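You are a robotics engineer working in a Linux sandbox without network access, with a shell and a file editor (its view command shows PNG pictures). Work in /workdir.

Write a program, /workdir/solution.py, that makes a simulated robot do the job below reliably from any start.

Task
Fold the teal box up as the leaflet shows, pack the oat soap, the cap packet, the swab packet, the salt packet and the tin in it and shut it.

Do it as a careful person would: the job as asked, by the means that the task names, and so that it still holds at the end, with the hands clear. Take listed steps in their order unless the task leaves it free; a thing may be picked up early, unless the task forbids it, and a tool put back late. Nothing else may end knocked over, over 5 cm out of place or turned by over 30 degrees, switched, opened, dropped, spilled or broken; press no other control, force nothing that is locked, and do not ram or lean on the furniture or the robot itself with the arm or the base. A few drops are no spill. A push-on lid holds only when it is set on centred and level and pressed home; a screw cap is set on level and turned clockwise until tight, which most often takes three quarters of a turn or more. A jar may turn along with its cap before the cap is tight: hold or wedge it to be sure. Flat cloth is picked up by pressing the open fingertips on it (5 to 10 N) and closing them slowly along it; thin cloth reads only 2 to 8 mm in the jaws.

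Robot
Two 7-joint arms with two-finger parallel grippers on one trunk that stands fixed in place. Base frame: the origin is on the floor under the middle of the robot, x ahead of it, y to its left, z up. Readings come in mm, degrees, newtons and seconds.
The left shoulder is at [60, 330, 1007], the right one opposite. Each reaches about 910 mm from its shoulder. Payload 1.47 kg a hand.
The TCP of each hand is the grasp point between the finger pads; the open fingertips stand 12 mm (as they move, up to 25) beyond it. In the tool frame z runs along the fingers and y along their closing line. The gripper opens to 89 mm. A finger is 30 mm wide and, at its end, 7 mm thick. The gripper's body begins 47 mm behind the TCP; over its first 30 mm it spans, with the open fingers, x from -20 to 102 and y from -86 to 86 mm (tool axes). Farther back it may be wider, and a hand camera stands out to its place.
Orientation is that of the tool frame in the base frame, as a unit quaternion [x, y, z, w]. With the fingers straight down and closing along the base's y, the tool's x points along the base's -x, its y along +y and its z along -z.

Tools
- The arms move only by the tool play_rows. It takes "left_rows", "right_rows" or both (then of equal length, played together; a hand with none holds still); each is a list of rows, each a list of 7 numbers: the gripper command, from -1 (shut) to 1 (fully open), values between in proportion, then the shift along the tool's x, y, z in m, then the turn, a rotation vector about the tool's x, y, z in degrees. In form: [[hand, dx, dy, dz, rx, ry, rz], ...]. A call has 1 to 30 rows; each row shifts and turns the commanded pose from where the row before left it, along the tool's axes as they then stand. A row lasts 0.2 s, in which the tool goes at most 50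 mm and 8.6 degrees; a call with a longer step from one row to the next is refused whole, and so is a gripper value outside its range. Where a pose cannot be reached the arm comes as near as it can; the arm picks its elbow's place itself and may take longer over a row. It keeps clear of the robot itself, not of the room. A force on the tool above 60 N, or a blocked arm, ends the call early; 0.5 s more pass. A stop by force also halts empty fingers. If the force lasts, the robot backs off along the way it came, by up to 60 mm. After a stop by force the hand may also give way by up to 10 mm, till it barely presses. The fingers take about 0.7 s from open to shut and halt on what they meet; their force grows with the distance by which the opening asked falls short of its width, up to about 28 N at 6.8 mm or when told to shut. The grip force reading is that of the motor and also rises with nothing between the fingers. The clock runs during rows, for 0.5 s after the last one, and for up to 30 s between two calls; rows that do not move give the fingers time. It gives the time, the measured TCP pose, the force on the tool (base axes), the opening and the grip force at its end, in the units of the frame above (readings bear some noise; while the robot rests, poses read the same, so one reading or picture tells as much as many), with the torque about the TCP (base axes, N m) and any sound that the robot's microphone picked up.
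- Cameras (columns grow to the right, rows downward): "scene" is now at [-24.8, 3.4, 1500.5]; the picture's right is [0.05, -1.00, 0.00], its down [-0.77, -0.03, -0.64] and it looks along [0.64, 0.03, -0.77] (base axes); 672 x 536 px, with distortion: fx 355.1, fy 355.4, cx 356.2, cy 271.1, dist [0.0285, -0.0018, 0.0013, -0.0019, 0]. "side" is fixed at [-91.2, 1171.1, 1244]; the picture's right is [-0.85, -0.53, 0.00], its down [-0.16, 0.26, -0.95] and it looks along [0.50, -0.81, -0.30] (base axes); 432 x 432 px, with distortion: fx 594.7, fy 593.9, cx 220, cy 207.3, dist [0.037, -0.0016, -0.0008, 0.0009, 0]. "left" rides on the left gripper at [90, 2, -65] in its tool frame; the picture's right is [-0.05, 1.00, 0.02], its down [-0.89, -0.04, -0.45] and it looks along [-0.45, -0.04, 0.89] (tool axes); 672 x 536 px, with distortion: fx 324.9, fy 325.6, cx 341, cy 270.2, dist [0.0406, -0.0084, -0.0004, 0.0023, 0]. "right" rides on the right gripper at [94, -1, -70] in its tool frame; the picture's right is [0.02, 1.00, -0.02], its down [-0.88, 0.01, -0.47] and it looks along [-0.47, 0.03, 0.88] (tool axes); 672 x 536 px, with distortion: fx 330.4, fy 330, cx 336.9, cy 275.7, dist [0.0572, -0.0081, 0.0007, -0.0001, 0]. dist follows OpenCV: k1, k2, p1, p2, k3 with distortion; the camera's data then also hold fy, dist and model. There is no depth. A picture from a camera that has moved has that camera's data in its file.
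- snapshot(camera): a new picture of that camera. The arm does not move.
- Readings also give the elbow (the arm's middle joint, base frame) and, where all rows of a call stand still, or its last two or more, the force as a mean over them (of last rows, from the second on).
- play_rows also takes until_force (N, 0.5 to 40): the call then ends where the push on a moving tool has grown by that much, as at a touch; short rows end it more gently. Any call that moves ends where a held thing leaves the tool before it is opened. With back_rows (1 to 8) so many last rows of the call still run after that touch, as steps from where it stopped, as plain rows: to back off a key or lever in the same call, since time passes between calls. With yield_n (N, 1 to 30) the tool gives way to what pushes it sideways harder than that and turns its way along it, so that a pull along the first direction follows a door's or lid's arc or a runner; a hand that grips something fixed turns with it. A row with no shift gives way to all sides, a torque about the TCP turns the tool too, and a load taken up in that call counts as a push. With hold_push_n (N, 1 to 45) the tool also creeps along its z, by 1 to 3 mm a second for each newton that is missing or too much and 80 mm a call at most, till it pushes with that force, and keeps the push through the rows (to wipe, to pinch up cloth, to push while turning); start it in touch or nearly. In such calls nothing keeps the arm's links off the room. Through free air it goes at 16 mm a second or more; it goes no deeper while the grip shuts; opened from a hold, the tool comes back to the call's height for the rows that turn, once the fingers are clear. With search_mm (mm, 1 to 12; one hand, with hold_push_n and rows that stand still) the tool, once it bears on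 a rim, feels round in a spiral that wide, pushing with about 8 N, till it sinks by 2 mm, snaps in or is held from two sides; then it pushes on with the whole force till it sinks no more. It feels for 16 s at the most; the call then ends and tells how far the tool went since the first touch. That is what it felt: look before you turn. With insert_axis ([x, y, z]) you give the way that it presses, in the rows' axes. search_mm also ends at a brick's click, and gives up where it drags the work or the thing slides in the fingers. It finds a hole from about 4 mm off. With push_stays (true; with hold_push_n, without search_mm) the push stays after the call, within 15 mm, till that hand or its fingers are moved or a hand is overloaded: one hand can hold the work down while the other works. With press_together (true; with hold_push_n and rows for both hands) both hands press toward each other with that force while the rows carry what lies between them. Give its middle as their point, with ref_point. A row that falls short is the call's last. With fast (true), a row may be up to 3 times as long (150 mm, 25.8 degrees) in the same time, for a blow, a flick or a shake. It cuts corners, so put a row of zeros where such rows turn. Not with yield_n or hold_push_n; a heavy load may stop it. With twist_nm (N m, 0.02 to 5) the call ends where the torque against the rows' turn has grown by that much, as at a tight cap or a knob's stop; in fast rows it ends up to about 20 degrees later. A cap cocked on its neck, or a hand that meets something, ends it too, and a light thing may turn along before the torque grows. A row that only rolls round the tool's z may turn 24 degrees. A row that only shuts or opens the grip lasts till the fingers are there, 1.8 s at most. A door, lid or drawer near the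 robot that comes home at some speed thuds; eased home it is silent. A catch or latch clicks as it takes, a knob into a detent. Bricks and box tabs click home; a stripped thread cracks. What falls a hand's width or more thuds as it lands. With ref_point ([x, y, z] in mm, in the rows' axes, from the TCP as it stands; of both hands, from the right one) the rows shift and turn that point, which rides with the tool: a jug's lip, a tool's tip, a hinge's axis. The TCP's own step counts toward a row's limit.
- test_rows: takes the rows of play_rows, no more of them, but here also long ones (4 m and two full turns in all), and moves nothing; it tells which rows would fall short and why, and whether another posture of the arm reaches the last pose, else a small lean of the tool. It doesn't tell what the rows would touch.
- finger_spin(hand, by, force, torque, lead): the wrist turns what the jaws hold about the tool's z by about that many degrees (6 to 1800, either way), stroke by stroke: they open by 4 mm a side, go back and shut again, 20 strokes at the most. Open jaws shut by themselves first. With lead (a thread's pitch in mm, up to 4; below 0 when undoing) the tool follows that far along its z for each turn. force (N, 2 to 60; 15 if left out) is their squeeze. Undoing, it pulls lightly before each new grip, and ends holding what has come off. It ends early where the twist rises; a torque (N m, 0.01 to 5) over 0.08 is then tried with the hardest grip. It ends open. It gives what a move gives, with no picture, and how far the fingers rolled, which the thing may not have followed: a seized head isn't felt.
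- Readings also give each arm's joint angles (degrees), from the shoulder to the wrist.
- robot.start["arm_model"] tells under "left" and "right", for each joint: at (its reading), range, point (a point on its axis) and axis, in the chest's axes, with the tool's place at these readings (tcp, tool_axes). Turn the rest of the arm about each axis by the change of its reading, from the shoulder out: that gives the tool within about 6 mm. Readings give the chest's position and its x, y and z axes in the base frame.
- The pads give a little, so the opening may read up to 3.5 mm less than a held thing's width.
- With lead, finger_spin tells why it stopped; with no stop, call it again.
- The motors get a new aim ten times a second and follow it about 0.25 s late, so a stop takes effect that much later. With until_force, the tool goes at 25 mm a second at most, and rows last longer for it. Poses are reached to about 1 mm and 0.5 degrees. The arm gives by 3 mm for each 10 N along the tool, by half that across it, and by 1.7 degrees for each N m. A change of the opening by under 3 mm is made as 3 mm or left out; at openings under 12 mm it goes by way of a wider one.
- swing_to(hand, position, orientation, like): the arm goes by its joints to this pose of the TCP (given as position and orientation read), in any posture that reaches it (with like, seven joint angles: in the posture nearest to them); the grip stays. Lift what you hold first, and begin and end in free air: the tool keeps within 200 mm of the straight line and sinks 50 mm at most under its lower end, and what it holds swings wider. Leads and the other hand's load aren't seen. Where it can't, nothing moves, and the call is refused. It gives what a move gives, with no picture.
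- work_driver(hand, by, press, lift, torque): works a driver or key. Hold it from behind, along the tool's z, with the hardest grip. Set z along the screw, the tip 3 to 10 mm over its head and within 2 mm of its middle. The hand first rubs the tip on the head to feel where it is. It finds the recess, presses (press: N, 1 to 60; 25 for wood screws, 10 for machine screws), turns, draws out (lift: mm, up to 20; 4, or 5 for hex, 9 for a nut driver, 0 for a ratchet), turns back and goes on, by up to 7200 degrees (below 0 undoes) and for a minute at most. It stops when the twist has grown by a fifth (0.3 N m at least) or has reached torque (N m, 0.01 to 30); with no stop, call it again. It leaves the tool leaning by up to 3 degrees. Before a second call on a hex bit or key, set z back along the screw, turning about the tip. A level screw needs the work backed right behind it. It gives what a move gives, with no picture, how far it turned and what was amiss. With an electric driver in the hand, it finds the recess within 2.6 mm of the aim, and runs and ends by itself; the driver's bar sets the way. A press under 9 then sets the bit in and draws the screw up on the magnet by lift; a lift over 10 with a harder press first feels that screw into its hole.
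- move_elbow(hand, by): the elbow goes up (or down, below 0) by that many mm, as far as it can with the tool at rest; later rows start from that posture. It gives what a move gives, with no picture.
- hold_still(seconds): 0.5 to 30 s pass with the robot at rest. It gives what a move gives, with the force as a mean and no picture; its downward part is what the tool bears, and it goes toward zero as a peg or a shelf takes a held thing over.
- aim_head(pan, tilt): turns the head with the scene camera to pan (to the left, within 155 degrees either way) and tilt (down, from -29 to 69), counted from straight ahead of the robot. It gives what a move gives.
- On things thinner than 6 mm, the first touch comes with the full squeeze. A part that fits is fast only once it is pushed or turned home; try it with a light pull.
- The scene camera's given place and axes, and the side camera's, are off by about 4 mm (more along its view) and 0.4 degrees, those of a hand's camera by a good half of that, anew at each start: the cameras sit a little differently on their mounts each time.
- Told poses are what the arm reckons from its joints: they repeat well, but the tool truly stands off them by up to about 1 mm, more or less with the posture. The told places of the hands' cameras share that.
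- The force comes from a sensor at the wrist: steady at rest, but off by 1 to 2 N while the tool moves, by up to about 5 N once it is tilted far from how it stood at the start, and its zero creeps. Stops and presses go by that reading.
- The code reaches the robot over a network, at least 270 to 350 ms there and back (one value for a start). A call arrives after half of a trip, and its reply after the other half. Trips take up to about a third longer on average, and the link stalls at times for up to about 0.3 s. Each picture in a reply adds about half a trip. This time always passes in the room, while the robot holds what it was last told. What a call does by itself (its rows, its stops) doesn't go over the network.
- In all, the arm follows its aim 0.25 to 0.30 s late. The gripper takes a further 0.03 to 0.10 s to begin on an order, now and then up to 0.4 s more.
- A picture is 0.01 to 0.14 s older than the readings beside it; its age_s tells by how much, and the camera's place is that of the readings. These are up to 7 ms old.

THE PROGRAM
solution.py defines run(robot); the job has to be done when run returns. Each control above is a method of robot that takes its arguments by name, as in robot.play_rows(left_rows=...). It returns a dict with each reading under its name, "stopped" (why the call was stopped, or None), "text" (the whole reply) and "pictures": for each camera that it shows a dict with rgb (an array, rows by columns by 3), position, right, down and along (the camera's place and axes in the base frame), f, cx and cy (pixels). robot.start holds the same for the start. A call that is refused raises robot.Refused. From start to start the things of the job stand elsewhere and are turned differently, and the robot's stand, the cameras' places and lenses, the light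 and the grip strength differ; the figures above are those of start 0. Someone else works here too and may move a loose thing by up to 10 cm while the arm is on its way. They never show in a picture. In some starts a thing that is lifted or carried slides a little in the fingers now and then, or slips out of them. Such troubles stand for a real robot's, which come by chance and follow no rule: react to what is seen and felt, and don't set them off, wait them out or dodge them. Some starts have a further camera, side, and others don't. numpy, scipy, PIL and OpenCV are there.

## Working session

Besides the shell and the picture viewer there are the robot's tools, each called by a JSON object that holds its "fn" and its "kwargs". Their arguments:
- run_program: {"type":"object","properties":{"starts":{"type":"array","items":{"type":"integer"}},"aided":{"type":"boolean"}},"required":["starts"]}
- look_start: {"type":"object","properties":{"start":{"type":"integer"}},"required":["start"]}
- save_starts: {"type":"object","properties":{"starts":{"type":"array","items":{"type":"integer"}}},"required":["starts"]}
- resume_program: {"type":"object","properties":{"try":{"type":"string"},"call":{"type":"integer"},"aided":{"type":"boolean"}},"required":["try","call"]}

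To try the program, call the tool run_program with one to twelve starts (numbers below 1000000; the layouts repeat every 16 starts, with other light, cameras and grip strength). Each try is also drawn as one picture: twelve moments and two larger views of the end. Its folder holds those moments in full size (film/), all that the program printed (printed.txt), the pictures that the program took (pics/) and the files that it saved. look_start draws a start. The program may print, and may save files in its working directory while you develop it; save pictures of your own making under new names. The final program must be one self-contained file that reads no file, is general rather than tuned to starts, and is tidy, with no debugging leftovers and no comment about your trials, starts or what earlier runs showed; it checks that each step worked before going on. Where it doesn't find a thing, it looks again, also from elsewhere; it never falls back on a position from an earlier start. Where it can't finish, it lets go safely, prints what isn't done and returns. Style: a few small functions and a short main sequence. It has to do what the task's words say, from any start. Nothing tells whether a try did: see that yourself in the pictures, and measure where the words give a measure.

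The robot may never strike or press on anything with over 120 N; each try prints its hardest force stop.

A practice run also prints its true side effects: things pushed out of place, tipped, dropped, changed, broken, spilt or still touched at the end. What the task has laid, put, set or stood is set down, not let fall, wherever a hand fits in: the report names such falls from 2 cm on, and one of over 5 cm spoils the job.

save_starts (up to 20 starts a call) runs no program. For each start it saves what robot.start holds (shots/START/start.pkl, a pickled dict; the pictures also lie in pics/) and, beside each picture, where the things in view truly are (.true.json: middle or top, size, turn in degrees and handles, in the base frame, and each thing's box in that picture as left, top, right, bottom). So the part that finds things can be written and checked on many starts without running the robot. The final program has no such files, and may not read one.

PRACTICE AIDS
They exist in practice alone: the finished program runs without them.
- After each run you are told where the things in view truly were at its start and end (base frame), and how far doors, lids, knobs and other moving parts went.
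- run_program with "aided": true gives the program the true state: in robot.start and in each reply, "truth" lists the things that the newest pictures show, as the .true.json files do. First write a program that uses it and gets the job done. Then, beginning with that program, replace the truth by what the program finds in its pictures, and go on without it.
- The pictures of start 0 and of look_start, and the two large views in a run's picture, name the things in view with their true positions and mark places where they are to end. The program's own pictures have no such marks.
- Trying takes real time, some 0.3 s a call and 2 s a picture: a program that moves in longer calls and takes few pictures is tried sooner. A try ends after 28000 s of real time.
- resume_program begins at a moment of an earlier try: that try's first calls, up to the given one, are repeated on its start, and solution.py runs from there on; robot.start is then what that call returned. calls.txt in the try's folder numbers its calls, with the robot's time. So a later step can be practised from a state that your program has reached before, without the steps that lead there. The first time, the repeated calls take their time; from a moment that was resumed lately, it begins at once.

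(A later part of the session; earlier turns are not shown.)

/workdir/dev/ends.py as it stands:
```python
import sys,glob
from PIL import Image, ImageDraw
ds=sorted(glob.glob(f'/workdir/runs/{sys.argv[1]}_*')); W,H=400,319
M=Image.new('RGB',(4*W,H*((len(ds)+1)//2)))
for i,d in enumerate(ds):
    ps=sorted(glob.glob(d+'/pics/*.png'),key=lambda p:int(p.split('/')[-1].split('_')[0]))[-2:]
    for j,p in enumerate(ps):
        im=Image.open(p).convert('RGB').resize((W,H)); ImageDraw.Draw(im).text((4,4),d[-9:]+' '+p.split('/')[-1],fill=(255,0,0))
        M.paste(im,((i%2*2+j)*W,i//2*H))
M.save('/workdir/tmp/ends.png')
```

{"fn": "run_program", "kwargs": {"starts": [5035,5040,5041,5042,5043,5044,5045,5046]}}

```text
start 5035: the program ran to its end; ended at 1473 s after 677 calls; force stops 0; side effects: none; picture: runs/130_start5035/film.png
truly, at the start (base frame, mm): teal box middle [623.0, -165.0, 747.0], turned -11.0 degrees; oat soap middle [715.0, -483.0, 757.0], turned 41.0 degrees; teal box inside top [623.0, -164.0, 748.0], turned -11.0 degrees; cap packet middle [649.0, 335.0, 755.0], turned 110.0 degrees; swab packet middle [434.0, -415.0, 755.0], turned 84.0 degrees; salt packet middle [518.0, 259.0, 756.0], turned -10.0 degrees; tin middle [492.0, -392.0, 755.0], turned 41.0 degrees; teal box inner wall middle [589.0, -334.0, 747.0], turned to -0.0 degrees (shut 90.0, open 0.0); teal box wall top middle [595.0, -306.0, 747.0], turned to -0.0 degrees (shut 90.0, open 0.0); teal box left front ear middle [493.0, -255.0, 747.0], turned to -0.0 degrees (shut 90.0, open 0.0); teal box front wall middle [601.0, -277.0, 747.0], turned to -0.0 degrees (shut 90.0, open 0.0); teal box left lid wing middle [569.0, 79.0, 747.0], turned to 0.0 degrees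 (shut 90.0, open 0.0); teal box left back ear middle [537.0, -32.0, 747.0], turned to 0.0 degrees (shut 90.0, open 0.0); teal box right front ear middle [709.0, -298.0, 747.0], turned to -0.0 degrees (shut 90.0, open 0.0); teal box left side middle [515.0, -143.0, 747.0], turned to -0.0 degrees (shut 90.0, open 0.0); teal box lid middle [667.0, 55.0, 747.0], turned to 0.0 degrees (shut 90.0, open 0.0)
truly, at the end (base frame, mm): teal box middle [529.0, -120.0, 747.0], turned -6.0 degrees; oat soap middle [478.0, -137.0, 759.0], turned 84.0 degrees; teal box inside top [529.0, -119.0, 748.0], turned -6.0 degrees; cap packet middle [501.0, -69.0, 757.0], turned -6.0 degrees; swab packet middle [565.0, -152.0, 757.0], turned 83.0 degrees; salt packet middle [521.0, -145.0, 758.0], turned -96.0 degrees; tin middle [567.0, -77.0, 757.0], turned -29.0 degrees
truly, parts that move: teal box inner wall turns from 90 (shut) to 0 (open) degrees: -0 at the start, -0 to 106.2 on the way, 89.6 at the end; teal box wall top turns from 90 (shut) to 0 (open) degrees: -0 at the start, -0.2 to 99.2 on the way, 89.7 at the end; teal box left front ear turns from 90 (shut) to 0 (open) degrees: -0 at the start, -43.9 to 159.3 on the way, 89.6 at the end; teal box front wall turns from 90 (shut) to 0 (open) degrees: -0 at the start, -0 to 90.7 on the way, 89.5 at the end; teal box left lid wing turns from 90 (shut) to 0 (open) degrees: 0 at the start, 0 to 162 on the way, 95 at the end; teal box left back ear turns from 90 (shut) to 0 (open) degrees: 0 at the start, -43.9 to 160.4 on the way, 89.5 at the end; teal box right front ear turns from 90 (shut) to 0 (open) degrees: -0 at the start, -28.4 to 158.4 on the way, 89.6 at the end; teal box left side turns from 90 (shut) to 0 (open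) degrees: -0 at the start, -0 to 153.7 on the way, 90.1 at the end
The box is folded, packed and shut.

start 5040: the program ran to its end; ended at 1548 s after 716 calls; force stops 0; side effects: none; picture: runs/130_start5040/film.png
truly, at the start (base frame, mm): teal box middle [584.0, 24.0, 744.0], turned 27.0 degrees; oat soap middle [700.0, 461.0, 752.0], turned 68.0 degrees; teal box inside top [583.0, 25.0, 745.0], turned 27.0 degrees; cap packet middle [617.0, -381.0, 752.0], turned -132.0 degrees; swab packet middle [457.0, 431.0, 752.0], turned 65.0 degrees; salt packet middle [766.0, -244.0, 753.0], turned 56.0 degrees; tin middle [596.0, -234.0, 752.0], turned 86.0 degrees; teal box left lid wing middle [389.0, 181.0, 744.0], turned to 0.0 degrees (shut 90.0, open 0.0); teal box lid middle [481.0, 224.0, 744.0], turned to 0.0 degrees (shut 90.0, open 0.0); teal box lid flap middle [432.0, 319.0, 744.0], turned to 0.0 degrees (shut 90.0, open 0.0); teal box left back ear middle [434.0, 75.0, 744.0], turned to 0.0 degrees (shut 90.0, open 0.0); teal box back wall middle [531.0, 126.0, 744.0], turned to -0.0 degrees (shut 90.0, open 0.0); teal box left front ear middle [538.0, -128.0, 744.0], turned to -0.0 degrees (shut 90.0, open 0.0); teal box right lid wing middle [569.0, 274.0, 744.0], turned to 0.0 degrees (shut 90.0, open 0.0); teal box left side middle [485.0, -26.0, 744.0], turned to -0.0 degrees (shut 90.0, open 0.0); teal box right back ear middle [630.0, 176.0, 744.0], turned to 0.0 degrees (shut 90.0, open 0.0)
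truly, at the end (base frame, mm): teal box middle [447.0, -122.0, 744.0], turned 0.0 degrees; oat soap middle [398.0, -146.0, 754.0], turned 89.0 degrees; teal box inside top [447.0, -120.0, 745.0], turned 0.0 degrees; cap packet middle [413.0, -75.0, 754.0], turned 180.0 degrees; swab packet middle [488.0, -149.0, 754.0], turned -91.0 degrees; salt packet middle [446.0, -147.0, 755.0], turned 90.0 degrees; tin middle [482.0, -76.0, 754.0], turned 74.0 degrees
truly, parts that move: teal box left lid wing turns from 90 (shut) to 0 (open) degrees: 0 at the start, 0 to 161.7 on the way, 94.8 at the end; teal box lid turns from 90 (shut) to 0 (open) degrees: 0 at the start, -1.4 to 92.4 on the way, 92.4 at the end; teal box lid flap turns from 90 (shut) to 0 (open) degrees: 0 at the start, 0 to 102.3 on the way, 87.5 at the end; teal box left back ear turns from 90 (shut) to 0 (open) degrees: 0 at the start, -34.1 to 168.5 on the way, 90 at the end; teal box back wall turns from 90 (shut) to 0 (open) degrees: -0 at the start, -0.3 to 90.6 on the way, 87.8 at the end; teal box left front ear turns from 90 (shut) to 0 (open) degrees: -0 at the start, -34.2 to 153.8 on the way, 89.6 at the end; teal box right lid wing turns from 90 (shut) to 0 (open) degrees: 0 at the start, 0 to 162.6 on the way, 95.2 at the end; teal box left side turns from 90 (shut) to 0 (open) degrees: -0 at the start, -0 to 151.5 on the way, 89.7 at the end
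The box is folded, packed and shut.

start 5041: the program ran to its end; ended at 1530 s after 720 calls; force stops 0; side effects: none; picture: runs/130_start5041/film.png
truly, at the start (base frame, mm): teal box middle [609.0, -215.0, 746.0], turned -15.0 degrees; oat soap middle [825.0, 206.0, 755.0], turned 73.0 degrees; teal box inside top [609.0, -213.0, 747.0], turned -15.0 degrees; cap packet middle [539.0, -588.0, 754.0], turned -31.0 degrees; swab packet middle [454.0, -450.0, 754.0], turned 98.0 degrees; salt packet middle [597.0, 237.0, 755.0], turned -133.0 degrees; tin middle [754.0, -457.0, 755.0], turned -32.0 degrees; teal box inner wall middle [565.0, -382.0, 746.0], turned to -0.0 degrees (shut 90.0, open 0.0); teal box left front ear middle [473.0, -297.0, 746.0], turned to -0.0 degrees (shut 90.0, open 0.0); teal box wall top middle [572.0, -353.0, 746.0], turned to -0.0 degrees (shut 90.0, open 0.0); teal box front wall middle [580.0, -325.0, 746.0], turned to -0.0 degrees (shut 90.0, open 0.0); teal box right front ear middle [687.0, -353.0, 746.0], turned to -0.0 degrees (shut 90.0, open 0.0); teal box left side middle [502.0, -186.0, 746.0], turned to -0.0 degrees (shut 90.0, open 0.0); teal box left back ear middle [531.0, -77.0, 746.0], turned to 0.0 degrees (shut 90.0, open 0.0); teal box left lid wing middle [569.0, 32.0, 746.0], turned to 0.0 degrees (shut 90.0, open 0.0); teal box right side middle [716.0, -243.0, 746.0], turned to -0.0 degrees (shut 90.0, open 0.0)
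truly, at the end (base frame, mm): teal box middle [522.0, -122.0, 746.0], turned -6.0 degrees; oat soap middle [469.0, -141.0, 757.0], turned 84.0 degrees; teal box inside top [522.0, -121.0, 747.0], turned -6.0 degrees; cap packet middle [494.0, -71.0, 756.0], turned -96.0 degrees; swab packet middle [560.0, -151.0, 756.0], turned 84.0 degrees; salt packet middle [518.0, -148.0, 757.0], turned -96.0 degrees; tin middle [563.0, -78.0, 757.0], turned -125.0 degrees
truly, parts that move: teal box inner wall turns from 90 (shut) to 0 (open) degrees: -0 at the start, -0 to 107 on the way, 90.4 at the end; teal box left front ear turns from 90 (shut) to 0 (open) degrees: -0 at the start, -42.2 to 158.6 on the way, 89.6 at the end; teal box wall top turns from 90 (shut) to 0 (open) degrees: -0 at the start, -0.2 to 100.7 on the way, 88.9 at the end; teal box front wall turns from 90 (shut) to 0 (open) degrees: -0 at the start, -0 to 90.8 on the way, 89.5 at the end; teal box right front ear turns from 90 (shut) to 0 (open) degrees: -0 at the start, -27.7 to 154.6 on the way, 89.6 at the end; teal box left side turns from 90 (shut) to 0 (open) degrees: -0 at the start, -0 to 153.3 on the way, 90.2 at the end; teal box left back ear turns from 90 (shut) to 0 (open) degrees: 0 at the start, -42.1 to 156 on the way, 89.6 at the end; teal box left lid wing turns from 90 (shut) to 0 (open) degrees: 0 at the start, 0 to 161.9 on the way, 95 at the end
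A step went wrong: stopped in row 20 (left hand): the held thing left the tool; the commanded pose is now the measured one.
The box is folded, packed and shut.

start 5042: the program ran to its end; ended at 1704 s after 793 calls; force stops 0; side effects: none; picture: runs/130_start5042/film.png
truly, at the start (base frame, mm): teal box middle [537.0, -25.0, 740.0], turned 31.0 degrees; oat soap middle [438.0, 391.0, 748.0], turned 14.0 degrees; teal box inside top [536.0, -24.0, 741.0], turned 31.0 degrees; cap packet middle [702.0, -275.0, 748.0], turned 3.0 degrees; swab packet middle [844.0, -213.0, 748.0], turned 38.0 degrees; salt packet middle [504.0, -289.0, 748.0], turned 47.0 degrees; tin middle [569.0, 358.0, 748.0], turned -33.0 degrees; teal box left front ear middle [500.0, -179.0, 740.0], turned to -0.0 degrees (shut 90.0, open 0.0); teal box lid middle [422.0, 169.0, 740.0], turned to -0.0 degrees (shut 90.0, open 0.0); teal box lid flap middle [368.0, 260.0, 740.0], turned to 0.0 degrees (shut 90.0, open 0.0); teal box left side middle [441.0, -81.0, 740.0], turned to 0.0 degrees (shut 90.0, open 0.0); teal box right lid wing middle [508.0, 223.0, 740.0], turned to 0.0 degrees (shut 90.0, open 0.0); teal box wall top middle [610.0, -149.0, 740.0], turned to -0.0 degrees (shut 90.0, open 0.0); teal box front wall middle [595.0, -123.0, 740.0], turned to -0.0 degrees (shut 90.0, open 0.0); teal box inner wall middle [624.0, -173.0, 740.0], turned to -0.0 degrees (shut 90.0, open 0.0); teal box left lid wing middle [333.0, 120.0, 740.0], turned to 0.0 degrees (shut 90.0, open 0.0)
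truly, at the end (base frame, mm): teal box middle [497.0, -123.0, 740.0], turned 3.0 degrees; oat soap middle [449.0, -150.0, 750.0], turned -87.0 degrees; teal box inside top [497.0, -122.0, 741.0], turned 3.0 degrees; cap packet middle [461.0, -80.0, 750.0], turned -87.0 degrees; swab packet middle [538.0, -147.0, 750.0], turned -87.0 degrees; salt packet middle [496.0, -151.0, 750.0], turned 93.0 degrees; tin middle [529.0, -74.0, 750.0], turned -127.0 degrees
truly, parts that move: teal box left front ear turns from 90 (shut) to 0 (open) degrees: -0 at the start, -57.5 to 153.6 on the way, 89.6 at the end; teal box lid turns from 90 (shut) to 0 (open) degrees: -0 at the start, -1.4 to 92.9 on the way, 92.9 at the end; teal box lid flap turns from 90 (shut) to 0 (open) degrees: 0 at the start, 0 to 104.6 on the way, 87.2 at the end; teal box left side turns from 90 (shut) to 0 (open) degrees: 0 at the start, 0 to 157.1 on the way, 90.7 at the end; teal box right lid wing turns from 90 (shut) to 0 (open) degrees: 0 at the start, 0 to 165 on the way, 96.5 at the end; teal box wall top turns from 90 (shut) to 0 (open) degrees: -0 at the start, -0.2 to 99.4 on the way, 87.5 at the end; teal box front wall turns from 90 (shut) to 0 (open) degrees: -0 at the start, -0 to 90.7 on the way, 89.5 at the end; teal box inner wall turns from 90 (shut) to 0 (open) degrees: -0 at the start, -0 to 106.2 on the way, 91.7 at the end
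A step went wrong: the jaws missed the cap packet.
A step went wrong: stopped in row 15 (right hand): the held thing left the tool; the commanded pose is now the measured one.
The box is folded, packed and shut.

start 5043: the program ran to its end; ended at 1644 s after 767 calls; force stops 1, the hardest at 60 N; side effects: none; picture: runs/130_start5043/film.png
truly, at the start (base frame, mm): teal box middle [446.0, -73.0, 750.0], turned -21.0 degrees; oat soap middle [381.0, -348.0, 759.0], turned 174.0 degrees; teal box inside top [447.0, -72.0, 751.0], turned -21.0 degrees; cap packet middle [494.0, 341.0, 758.0], turned -98.0 degrees; swab packet middle [567.0, -319.0, 759.0], turned 68.0 degrees; salt packet middle [652.0, 328.0, 759.0], turned -27.0 degrees; tin middle [627.0, -388.0, 758.0], turned -40.0 degrees; teal box left lid wing middle [433.0, 176.0, 750.0], turned to 0.0 degrees (shut 90.0, open 0.0); teal box left back ear middle [384.0, 72.0, 750.0], turned to 0.0 degrees (shut 90.0, open 0.0); teal box lid middle [527.0, 137.0, 750.0], turned to 0.0 degrees (shut 90.0, open 0.0); teal box back wall middle [487.0, 33.0, 750.0], turned to -0.0 degrees (shut 90.0, open 0.0); teal box right front ear middle [509.0, -219.0, 750.0], turned to -0.0 degrees (shut 90.0, open 0.0); teal box wall top middle [395.0, -207.0, 750.0], turned to -0.0 degrees (shut 90.0, open 0.0); teal box inner wall middle [385.0, -234.0, 750.0], turned to -0.0 degrees (shut 90.0, open 0.0); teal box front wall middle [406.0, -180.0, 750.0], turned to -0.0 degrees (shut 90.0, open 0.0); teal box lid flap middle [565.0, 236.0, 750.0], turned to 0.0 degrees (shut 90.0, open 0.0)
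truly, at the end (base frame, mm): teal box middle [405.0, -124.0, 750.0], turned 2.0 degrees; oat soap middle [358.0, -151.0, 761.0], turned -88.0 degrees; teal box inside top [405.0, -123.0, 751.0], turned 2.0 degrees; cap packet middle [369.0, -77.0, 760.0], turned 93.0 degrees; swab packet middle [447.0, -148.0, 761.0], turned 92.0 degrees; salt packet middle [407.0, -149.0, 761.0], turned -87.0 degrees; tin middle [439.0, -75.0, 760.0], turned -60.0 degrees; teal box wall top middle [409.0, -209.0, 805.0], turned to 87.8 degrees (shut 90.0, open 0.0)
truly, parts that move: teal box left lid wing turns from 90 (shut) to 0 (open) degrees: 0 at the start, 0 to 162.6 on the way, 95.4 at the end; teal box left back ear turns from 90 (shut) to 0 (open) degrees: 0 at the start, -42.7 to 157.3 on the way, 90.7 at the end; teal box lid turns from 90 (shut) to 0 (open) degrees: 0 at the start, -1.5 to 93.6 on the way, 93.6 at the end; teal box back wall turns from 90 (shut) to 0 (open) degrees: -0 at the start, -0.1 to 90.5 on the way, 88.5 at the end; teal box right front ear turns from 90 (shut) to 0 (open) degrees: -0 at the start, -37.4 to 147.3 on the way, 89.6 at the end; teal box wall top turns from 90 (shut) to 0 (open) degrees: -0 at the start, -0.2 to 98.7 on the way, 87.8 at the end; teal box inner wall turns from 90 (shut) to 0 (open) degrees: -0 at the start, -0 to 105.7 on the way, 91.4 at the end; teal box front wall turns from 90 (shut) to 0 (open) degrees: -0 at the start, -0 to 91 on the way, 89.5 at the end
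A step went wrong: stopped in row 7 (right hand): the force on the tool passed its limit at 60 N (the readings are from after the stop); the commanded pose is now the measured one.
The box is folded, packed and shut.

start 5044: the program ran to its end; ended at 1638 s after 774 calls; force stops 0; side effects: none; picture: runs/130_start5044/film.png
truly, at the start (base frame, mm): teal box middle [592.0, -180.0, 738.0], turned 9.0 degrees; oat soap middle [724.0, 234.0, 747.0], turned -143.0 degrees; teal box inside top [591.0, -179.0, 739.0], turned 9.0 degrees; cap packet middle [424.0, -362.0, 746.0], turned 85.0 degrees; swab packet middle [567.0, 217.0, 746.0], turned 88.0 degrees; salt packet middle [560.0, -439.0, 747.0], turned 28.0 degrees; tin middle [611.0, -552.0, 747.0], turned -173.0 degrees; teal box left lid wing middle [456.0, 30.0, 738.0], turned to 0.0 degrees (shut 90.0, open 0.0); teal box left back ear middle [465.0, -85.0, 738.0], turned to 0.0 degrees (shut 90.0, open 0.0); teal box lid middle [557.0, 42.0, 738.0], turned to 0.0 degrees (shut 90.0, open 0.0); teal box back wall middle [574.0, -67.0, 738.0], turned to -0.0 degrees (shut 90.0, open 0.0); teal box lid flap middle [541.0, 147.0, 738.0], turned to 0.0 degrees (shut 90.0, open 0.0); teal box right lid wing middle [657.0, 61.0, 738.0], turned to 0.0 degrees (shut 90.0, open 0.0); teal box left front ear middle [500.0, -310.0, 738.0], turned to -0.0 degrees (shut 90.0, open 0.0); teal box left side middle [482.0, -197.0, 738.0], turned to -0.0 degrees (shut 90.0, open 0.0); teal box right back ear middle [683.0, -51.0, 738.0], turned to 0.0 degrees (shut 90.0, open 0.0)
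truly, at the end (base frame, mm): teal box middle [513.0, -122.0, 738.0], turned -5.0 degrees; oat soap middle [464.0, -141.0, 749.0], turned -95.0 degrees; teal box inside top [513.0, -121.0, 739.0], turned -5.0 degrees; cap packet middle [483.0, -75.0, 748.0], turned 84.0 degrees; swab packet middle [551.0, -151.0, 748.0], turned -95.0 degrees; salt packet middle [511.0, -149.0, 749.0], turned 85.0 degrees; tin middle [552.0, -80.0, 749.0], turned 110.0 degrees
truly, parts that move: teal box left lid wing turns from 90 (shut) to 0 (open) degrees: 0 at the start, 0 to 162.4 on the way, 95.1 at the end; teal box left back ear turns from 90 (shut) to 0 (open) degrees: 0 at the start, -41.9 to 160.5 on the way, 92 at the end; teal box lid turns from 90 (shut) to 0 (open) degrees: 0 at the start, -1.5 to 90.7 on the way, 90.7 at the end; teal box back wall turns from 90 (shut) to 0 (open) degrees: -0 at the start, -0.1 to 90.5 on the way, 89.5 at the end; teal box lid flap turns from 90 (shut) to 0 (open) degrees: 0 at the start, 0 to 103.1 on the way, 89.4 at the end; teal box right lid wing turns from 90 (shut) to 0 (open) degrees: 0 at the start, 0 to 164.1 on the way, 96 at the end; teal box left front ear turns from 90 (shut) to 0 (open) degrees: -0 at the start, -42 to 154.7 on the way, 89.6 at the end; teal box left side turns from 90 (shut) to 0 (open) degrees: -0 at the start, -0 to 153.3 on the way, 89.7 at the end
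A step went wrong: the tabs did not click home.
The box is folded, packed and shut.

start 5045: the program ran to its end; ended at 1586 s after 764 calls; force stops 0; side effects: none; picture: runs/130_start5045/film.png
truly, at the start (base frame, mm): teal box middle [491.0, 7.0, 750.0], turned -21.0 degrees; oat soap middle [637.0, -168.0, 759.0], turned 4.0 degrees; teal box inside top [491.0, 8.0, 751.0], turned -21.0 degrees; cap packet middle [588.0, -345.0, 758.0], turned 9.0 degrees; swab packet middle [476.0, -343.0, 759.0], turned 18.0 degrees; salt packet middle [478.0, 422.0, 759.0], turned 35.0 degrees; tin middle [700.0, 376.0, 758.0], turned 157.0 degrees; teal box left back ear middle [429.0, 153.0, 750.0], turned to 0.0 degrees (shut 90.0, open 0.0); teal box left lid wing middle [479.0, 257.0, 750.0], turned to 0.0 degrees (shut 90.0, open 0.0); teal box back wall middle [532.0, 113.0, 750.0], turned to -0.0 degrees (shut 90.0, open 0.0); teal box inner wall middle [428.0, -154.0, 750.0], turned to -0.0 degrees (shut 90.0, open 0.0); teal box wall top middle [439.0, -127.0, 750.0], turned to -0.0 degrees (shut 90.0, open 0.0); teal box left side middle [388.0, 47.0, 750.0], turned to -0.0 degrees (shut 90.0, open 0.0); teal box front wall middle [449.0, -100.0, 750.0], turned to -0.0 degrees (shut 90.0, open 0.0); teal box lid middle [572.0, 216.0, 750.0], turned to 0.0 degrees (shut 90.0, open 0.0); teal box right front ear middle [552.0, -139.0, 750.0], turned to -0.0 degrees (shut 90.0, open 0.0)
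truly, at the end (base frame, mm): teal box middle [409.0, -124.0, 750.0], turned -8.0 degrees; oat soap middle [359.0, -141.0, 761.0], turned 82.0 degrees; teal box inside top [409.0, -123.0, 751.0], turned -8.0 degrees; cap packet middle [381.0, -72.0, 760.0], turned -7.0 degrees; swab packet middle [446.0, -155.0, 761.0], turned 82.0 degrees; salt packet middle [406.0, -147.0, 761.0], turned -98.0 degrees; tin middle [450.0, -80.0, 760.0], turned 47.0 degrees; teal box wall top middle [398.0, -208.0, 804.0], turned to 88.2 degrees (shut 90.0, open 0.0)
truly, parts that move: teal box left back ear turns from 90 (shut) to 0 (open) degrees: 0 at the start, -49.5 to 156.4 on the way, 89.5 at the end; teal box left lid wing turns from 90 (shut) to 0 (open) degrees: 0 at the start, 0 to 161.2 on the way, 94.3 at the end; teal box back wall turns from 90 (shut) to 0 (open) degrees: -0 at the start, -0.1 to 90.5 on the way, 87.9 at the end; teal box inner wall turns from 90 (shut) to 0 (open) degrees: -0 at the start, -0 to 104.8 on the way, 91 at the end; teal box wall top turns from 90 (shut) to 0 (open) degrees: -0 at the start, -0.3 to 101.7 on the way, 88.2 at the end; teal box left side turns from 90 (shut) to 0 (open) degrees: -0 at the start, -0 to 155.1 on the way, 90.7 at the end; teal box front wall turns from 90 (shut) to 0 (open) degrees: -0 at the start, -0 to 90.7 on the way, 89.5 at the end; teal box lid turns from 90 (shut) to 0 (open) degrees: 0 at the start, -1.5 to 93.8 on the way, 93.8 at the end
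A step went wrong: the jaws missed the cap packet.
The box is folded, packed and shut.

start 5046: the program ran to its end; ended at 1551 s after 741 calls; force stops 0; side effects: none; picture: runs/130_start5046/film.png
truly, at the start (base frame, mm): teal box middle [436.0, 95.0, 739.0], turned 148.0 degrees; oat soap middle [443.0, 344.0, 748.0], turned 109.0 degrees; teal box inside top [435.0, 94.0, 740.0], turned 148.0 degrees; cap packet middle [556.0, 359.0, 747.0], turned -136.0 degrees; swab packet middle [576.0, -490.0, 747.0], turned 170.0 degrees; salt packet middle [702.0, -255.0, 748.0], turned 19.0 degrees; tin middle [408.0, -312.0, 748.0], turned 176.0 degrees; teal box inner wall middle [527.0, 242.0, 739.0], turned to -0.0 degrees (shut 90.0, open 0.0); teal box wall top middle [511.0, 217.0, 739.0], turned to -0.0 degrees (shut 90.0, open 0.0); teal box front wall middle [496.0, 192.0, 739.0], turned to -0.0 degrees (shut 90.0, open 0.0); teal box left front ear middle [590.0, 134.0, 739.0], turned to -0.0 degrees (shut 90.0, open 0.0); teal box right front ear middle [402.0, 250.0, 739.0], turned to -0.0 degrees (shut 90.0, open 0.0); leaflet middle [760.0, 83.0, 870.0], turned -106.0 degrees; teal box left lid wing middle [402.0, -153.0, 739.0], turned to 0.0 degrees (shut 90.0, open 0.0); teal box left side middle [530.0, 37.0, 739.0], turned to -0.0 degrees (shut 90.0, open 0.0); teal box right side middle [342.0, 153.0, 739.0], turned to -0.0 degrees (shut 90.0, open 0.0)
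truly, at the end (base frame, mm): teal box middle [402.0, 123.0, 739.0], turned 179.0 degrees; oat soap middle [354.0, 148.0, 750.0], turned 89.0 degrees; teal box inside top [402.0, 122.0, 740.0], turned 179.0 degrees; cap packet middle [367.0, 77.0, 749.0], turned -92.0 degrees; swab packet middle [444.0, 150.0, 749.0], turned -91.0 degrees; salt packet middle [402.0, 152.0, 750.0], turned 88.0 degrees; tin middle [436.0, 75.0, 750.0], turned -11.0 degrees
truly, parts that move: teal box inner wall turns from 90 (shut) to 0 (open) degrees: -0 at the start, -0 to 103.3 on the way, 90.4 at the end; teal box wall top turns from 90 (shut) to 0 (open) degrees: -0 at the start, -0.3 to 97.3 on the way, 88.8 at the end; teal box front wall turns from 90 (shut) to 0 (open) degrees: -0 at the start, -0 to 90.8 on the way, 89.5 at the end; teal box left front ear turns from 90 (shut) to 0 (open) degrees: -0 at the start, -28.2 to 159.7 on the way, 89.6 at the end; teal box right front ear turns from 90 (shut) to 0 (open) degrees: -0 at the start, -45.6 to 161.3 on the way, 89.6 at the end; teal box left lid wing turns from 90 (shut) to 0 (open) degrees: 0 at the start, 0 to 162.3 on the way, 95.1 at the end; teal box left side turns from 90 (shut) to 0 (open) degrees: -0 at the start, -0 to 150.4 on the way, 89.5 at the end; teal box right side turns from 90 (shut) to 0 (open) degrees: -0 at the start, -0 to 154 on the way, 90.4 at the end
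A step went wrong: the box is not as expected.
The box is folded, packed and shut.
```

```bash
cd /workdir && md5sum solution.py tmp/solution_130.py && python3 dev/ends.py 130 && ls runs | tail -12
```

```text
f9040d57244d0f0d0e3829b5643f4e1b  solution.py
f9040d57244d0f0d0e3829b5643f4e1b  tmp/solution_130.py
126_start5035
127_start5035
128_start5035
129_start5035
130_start5035
130_start5040
130_start5041
130_start5042
130_start5043
130_start5044
130_start5045
130_start5046
```

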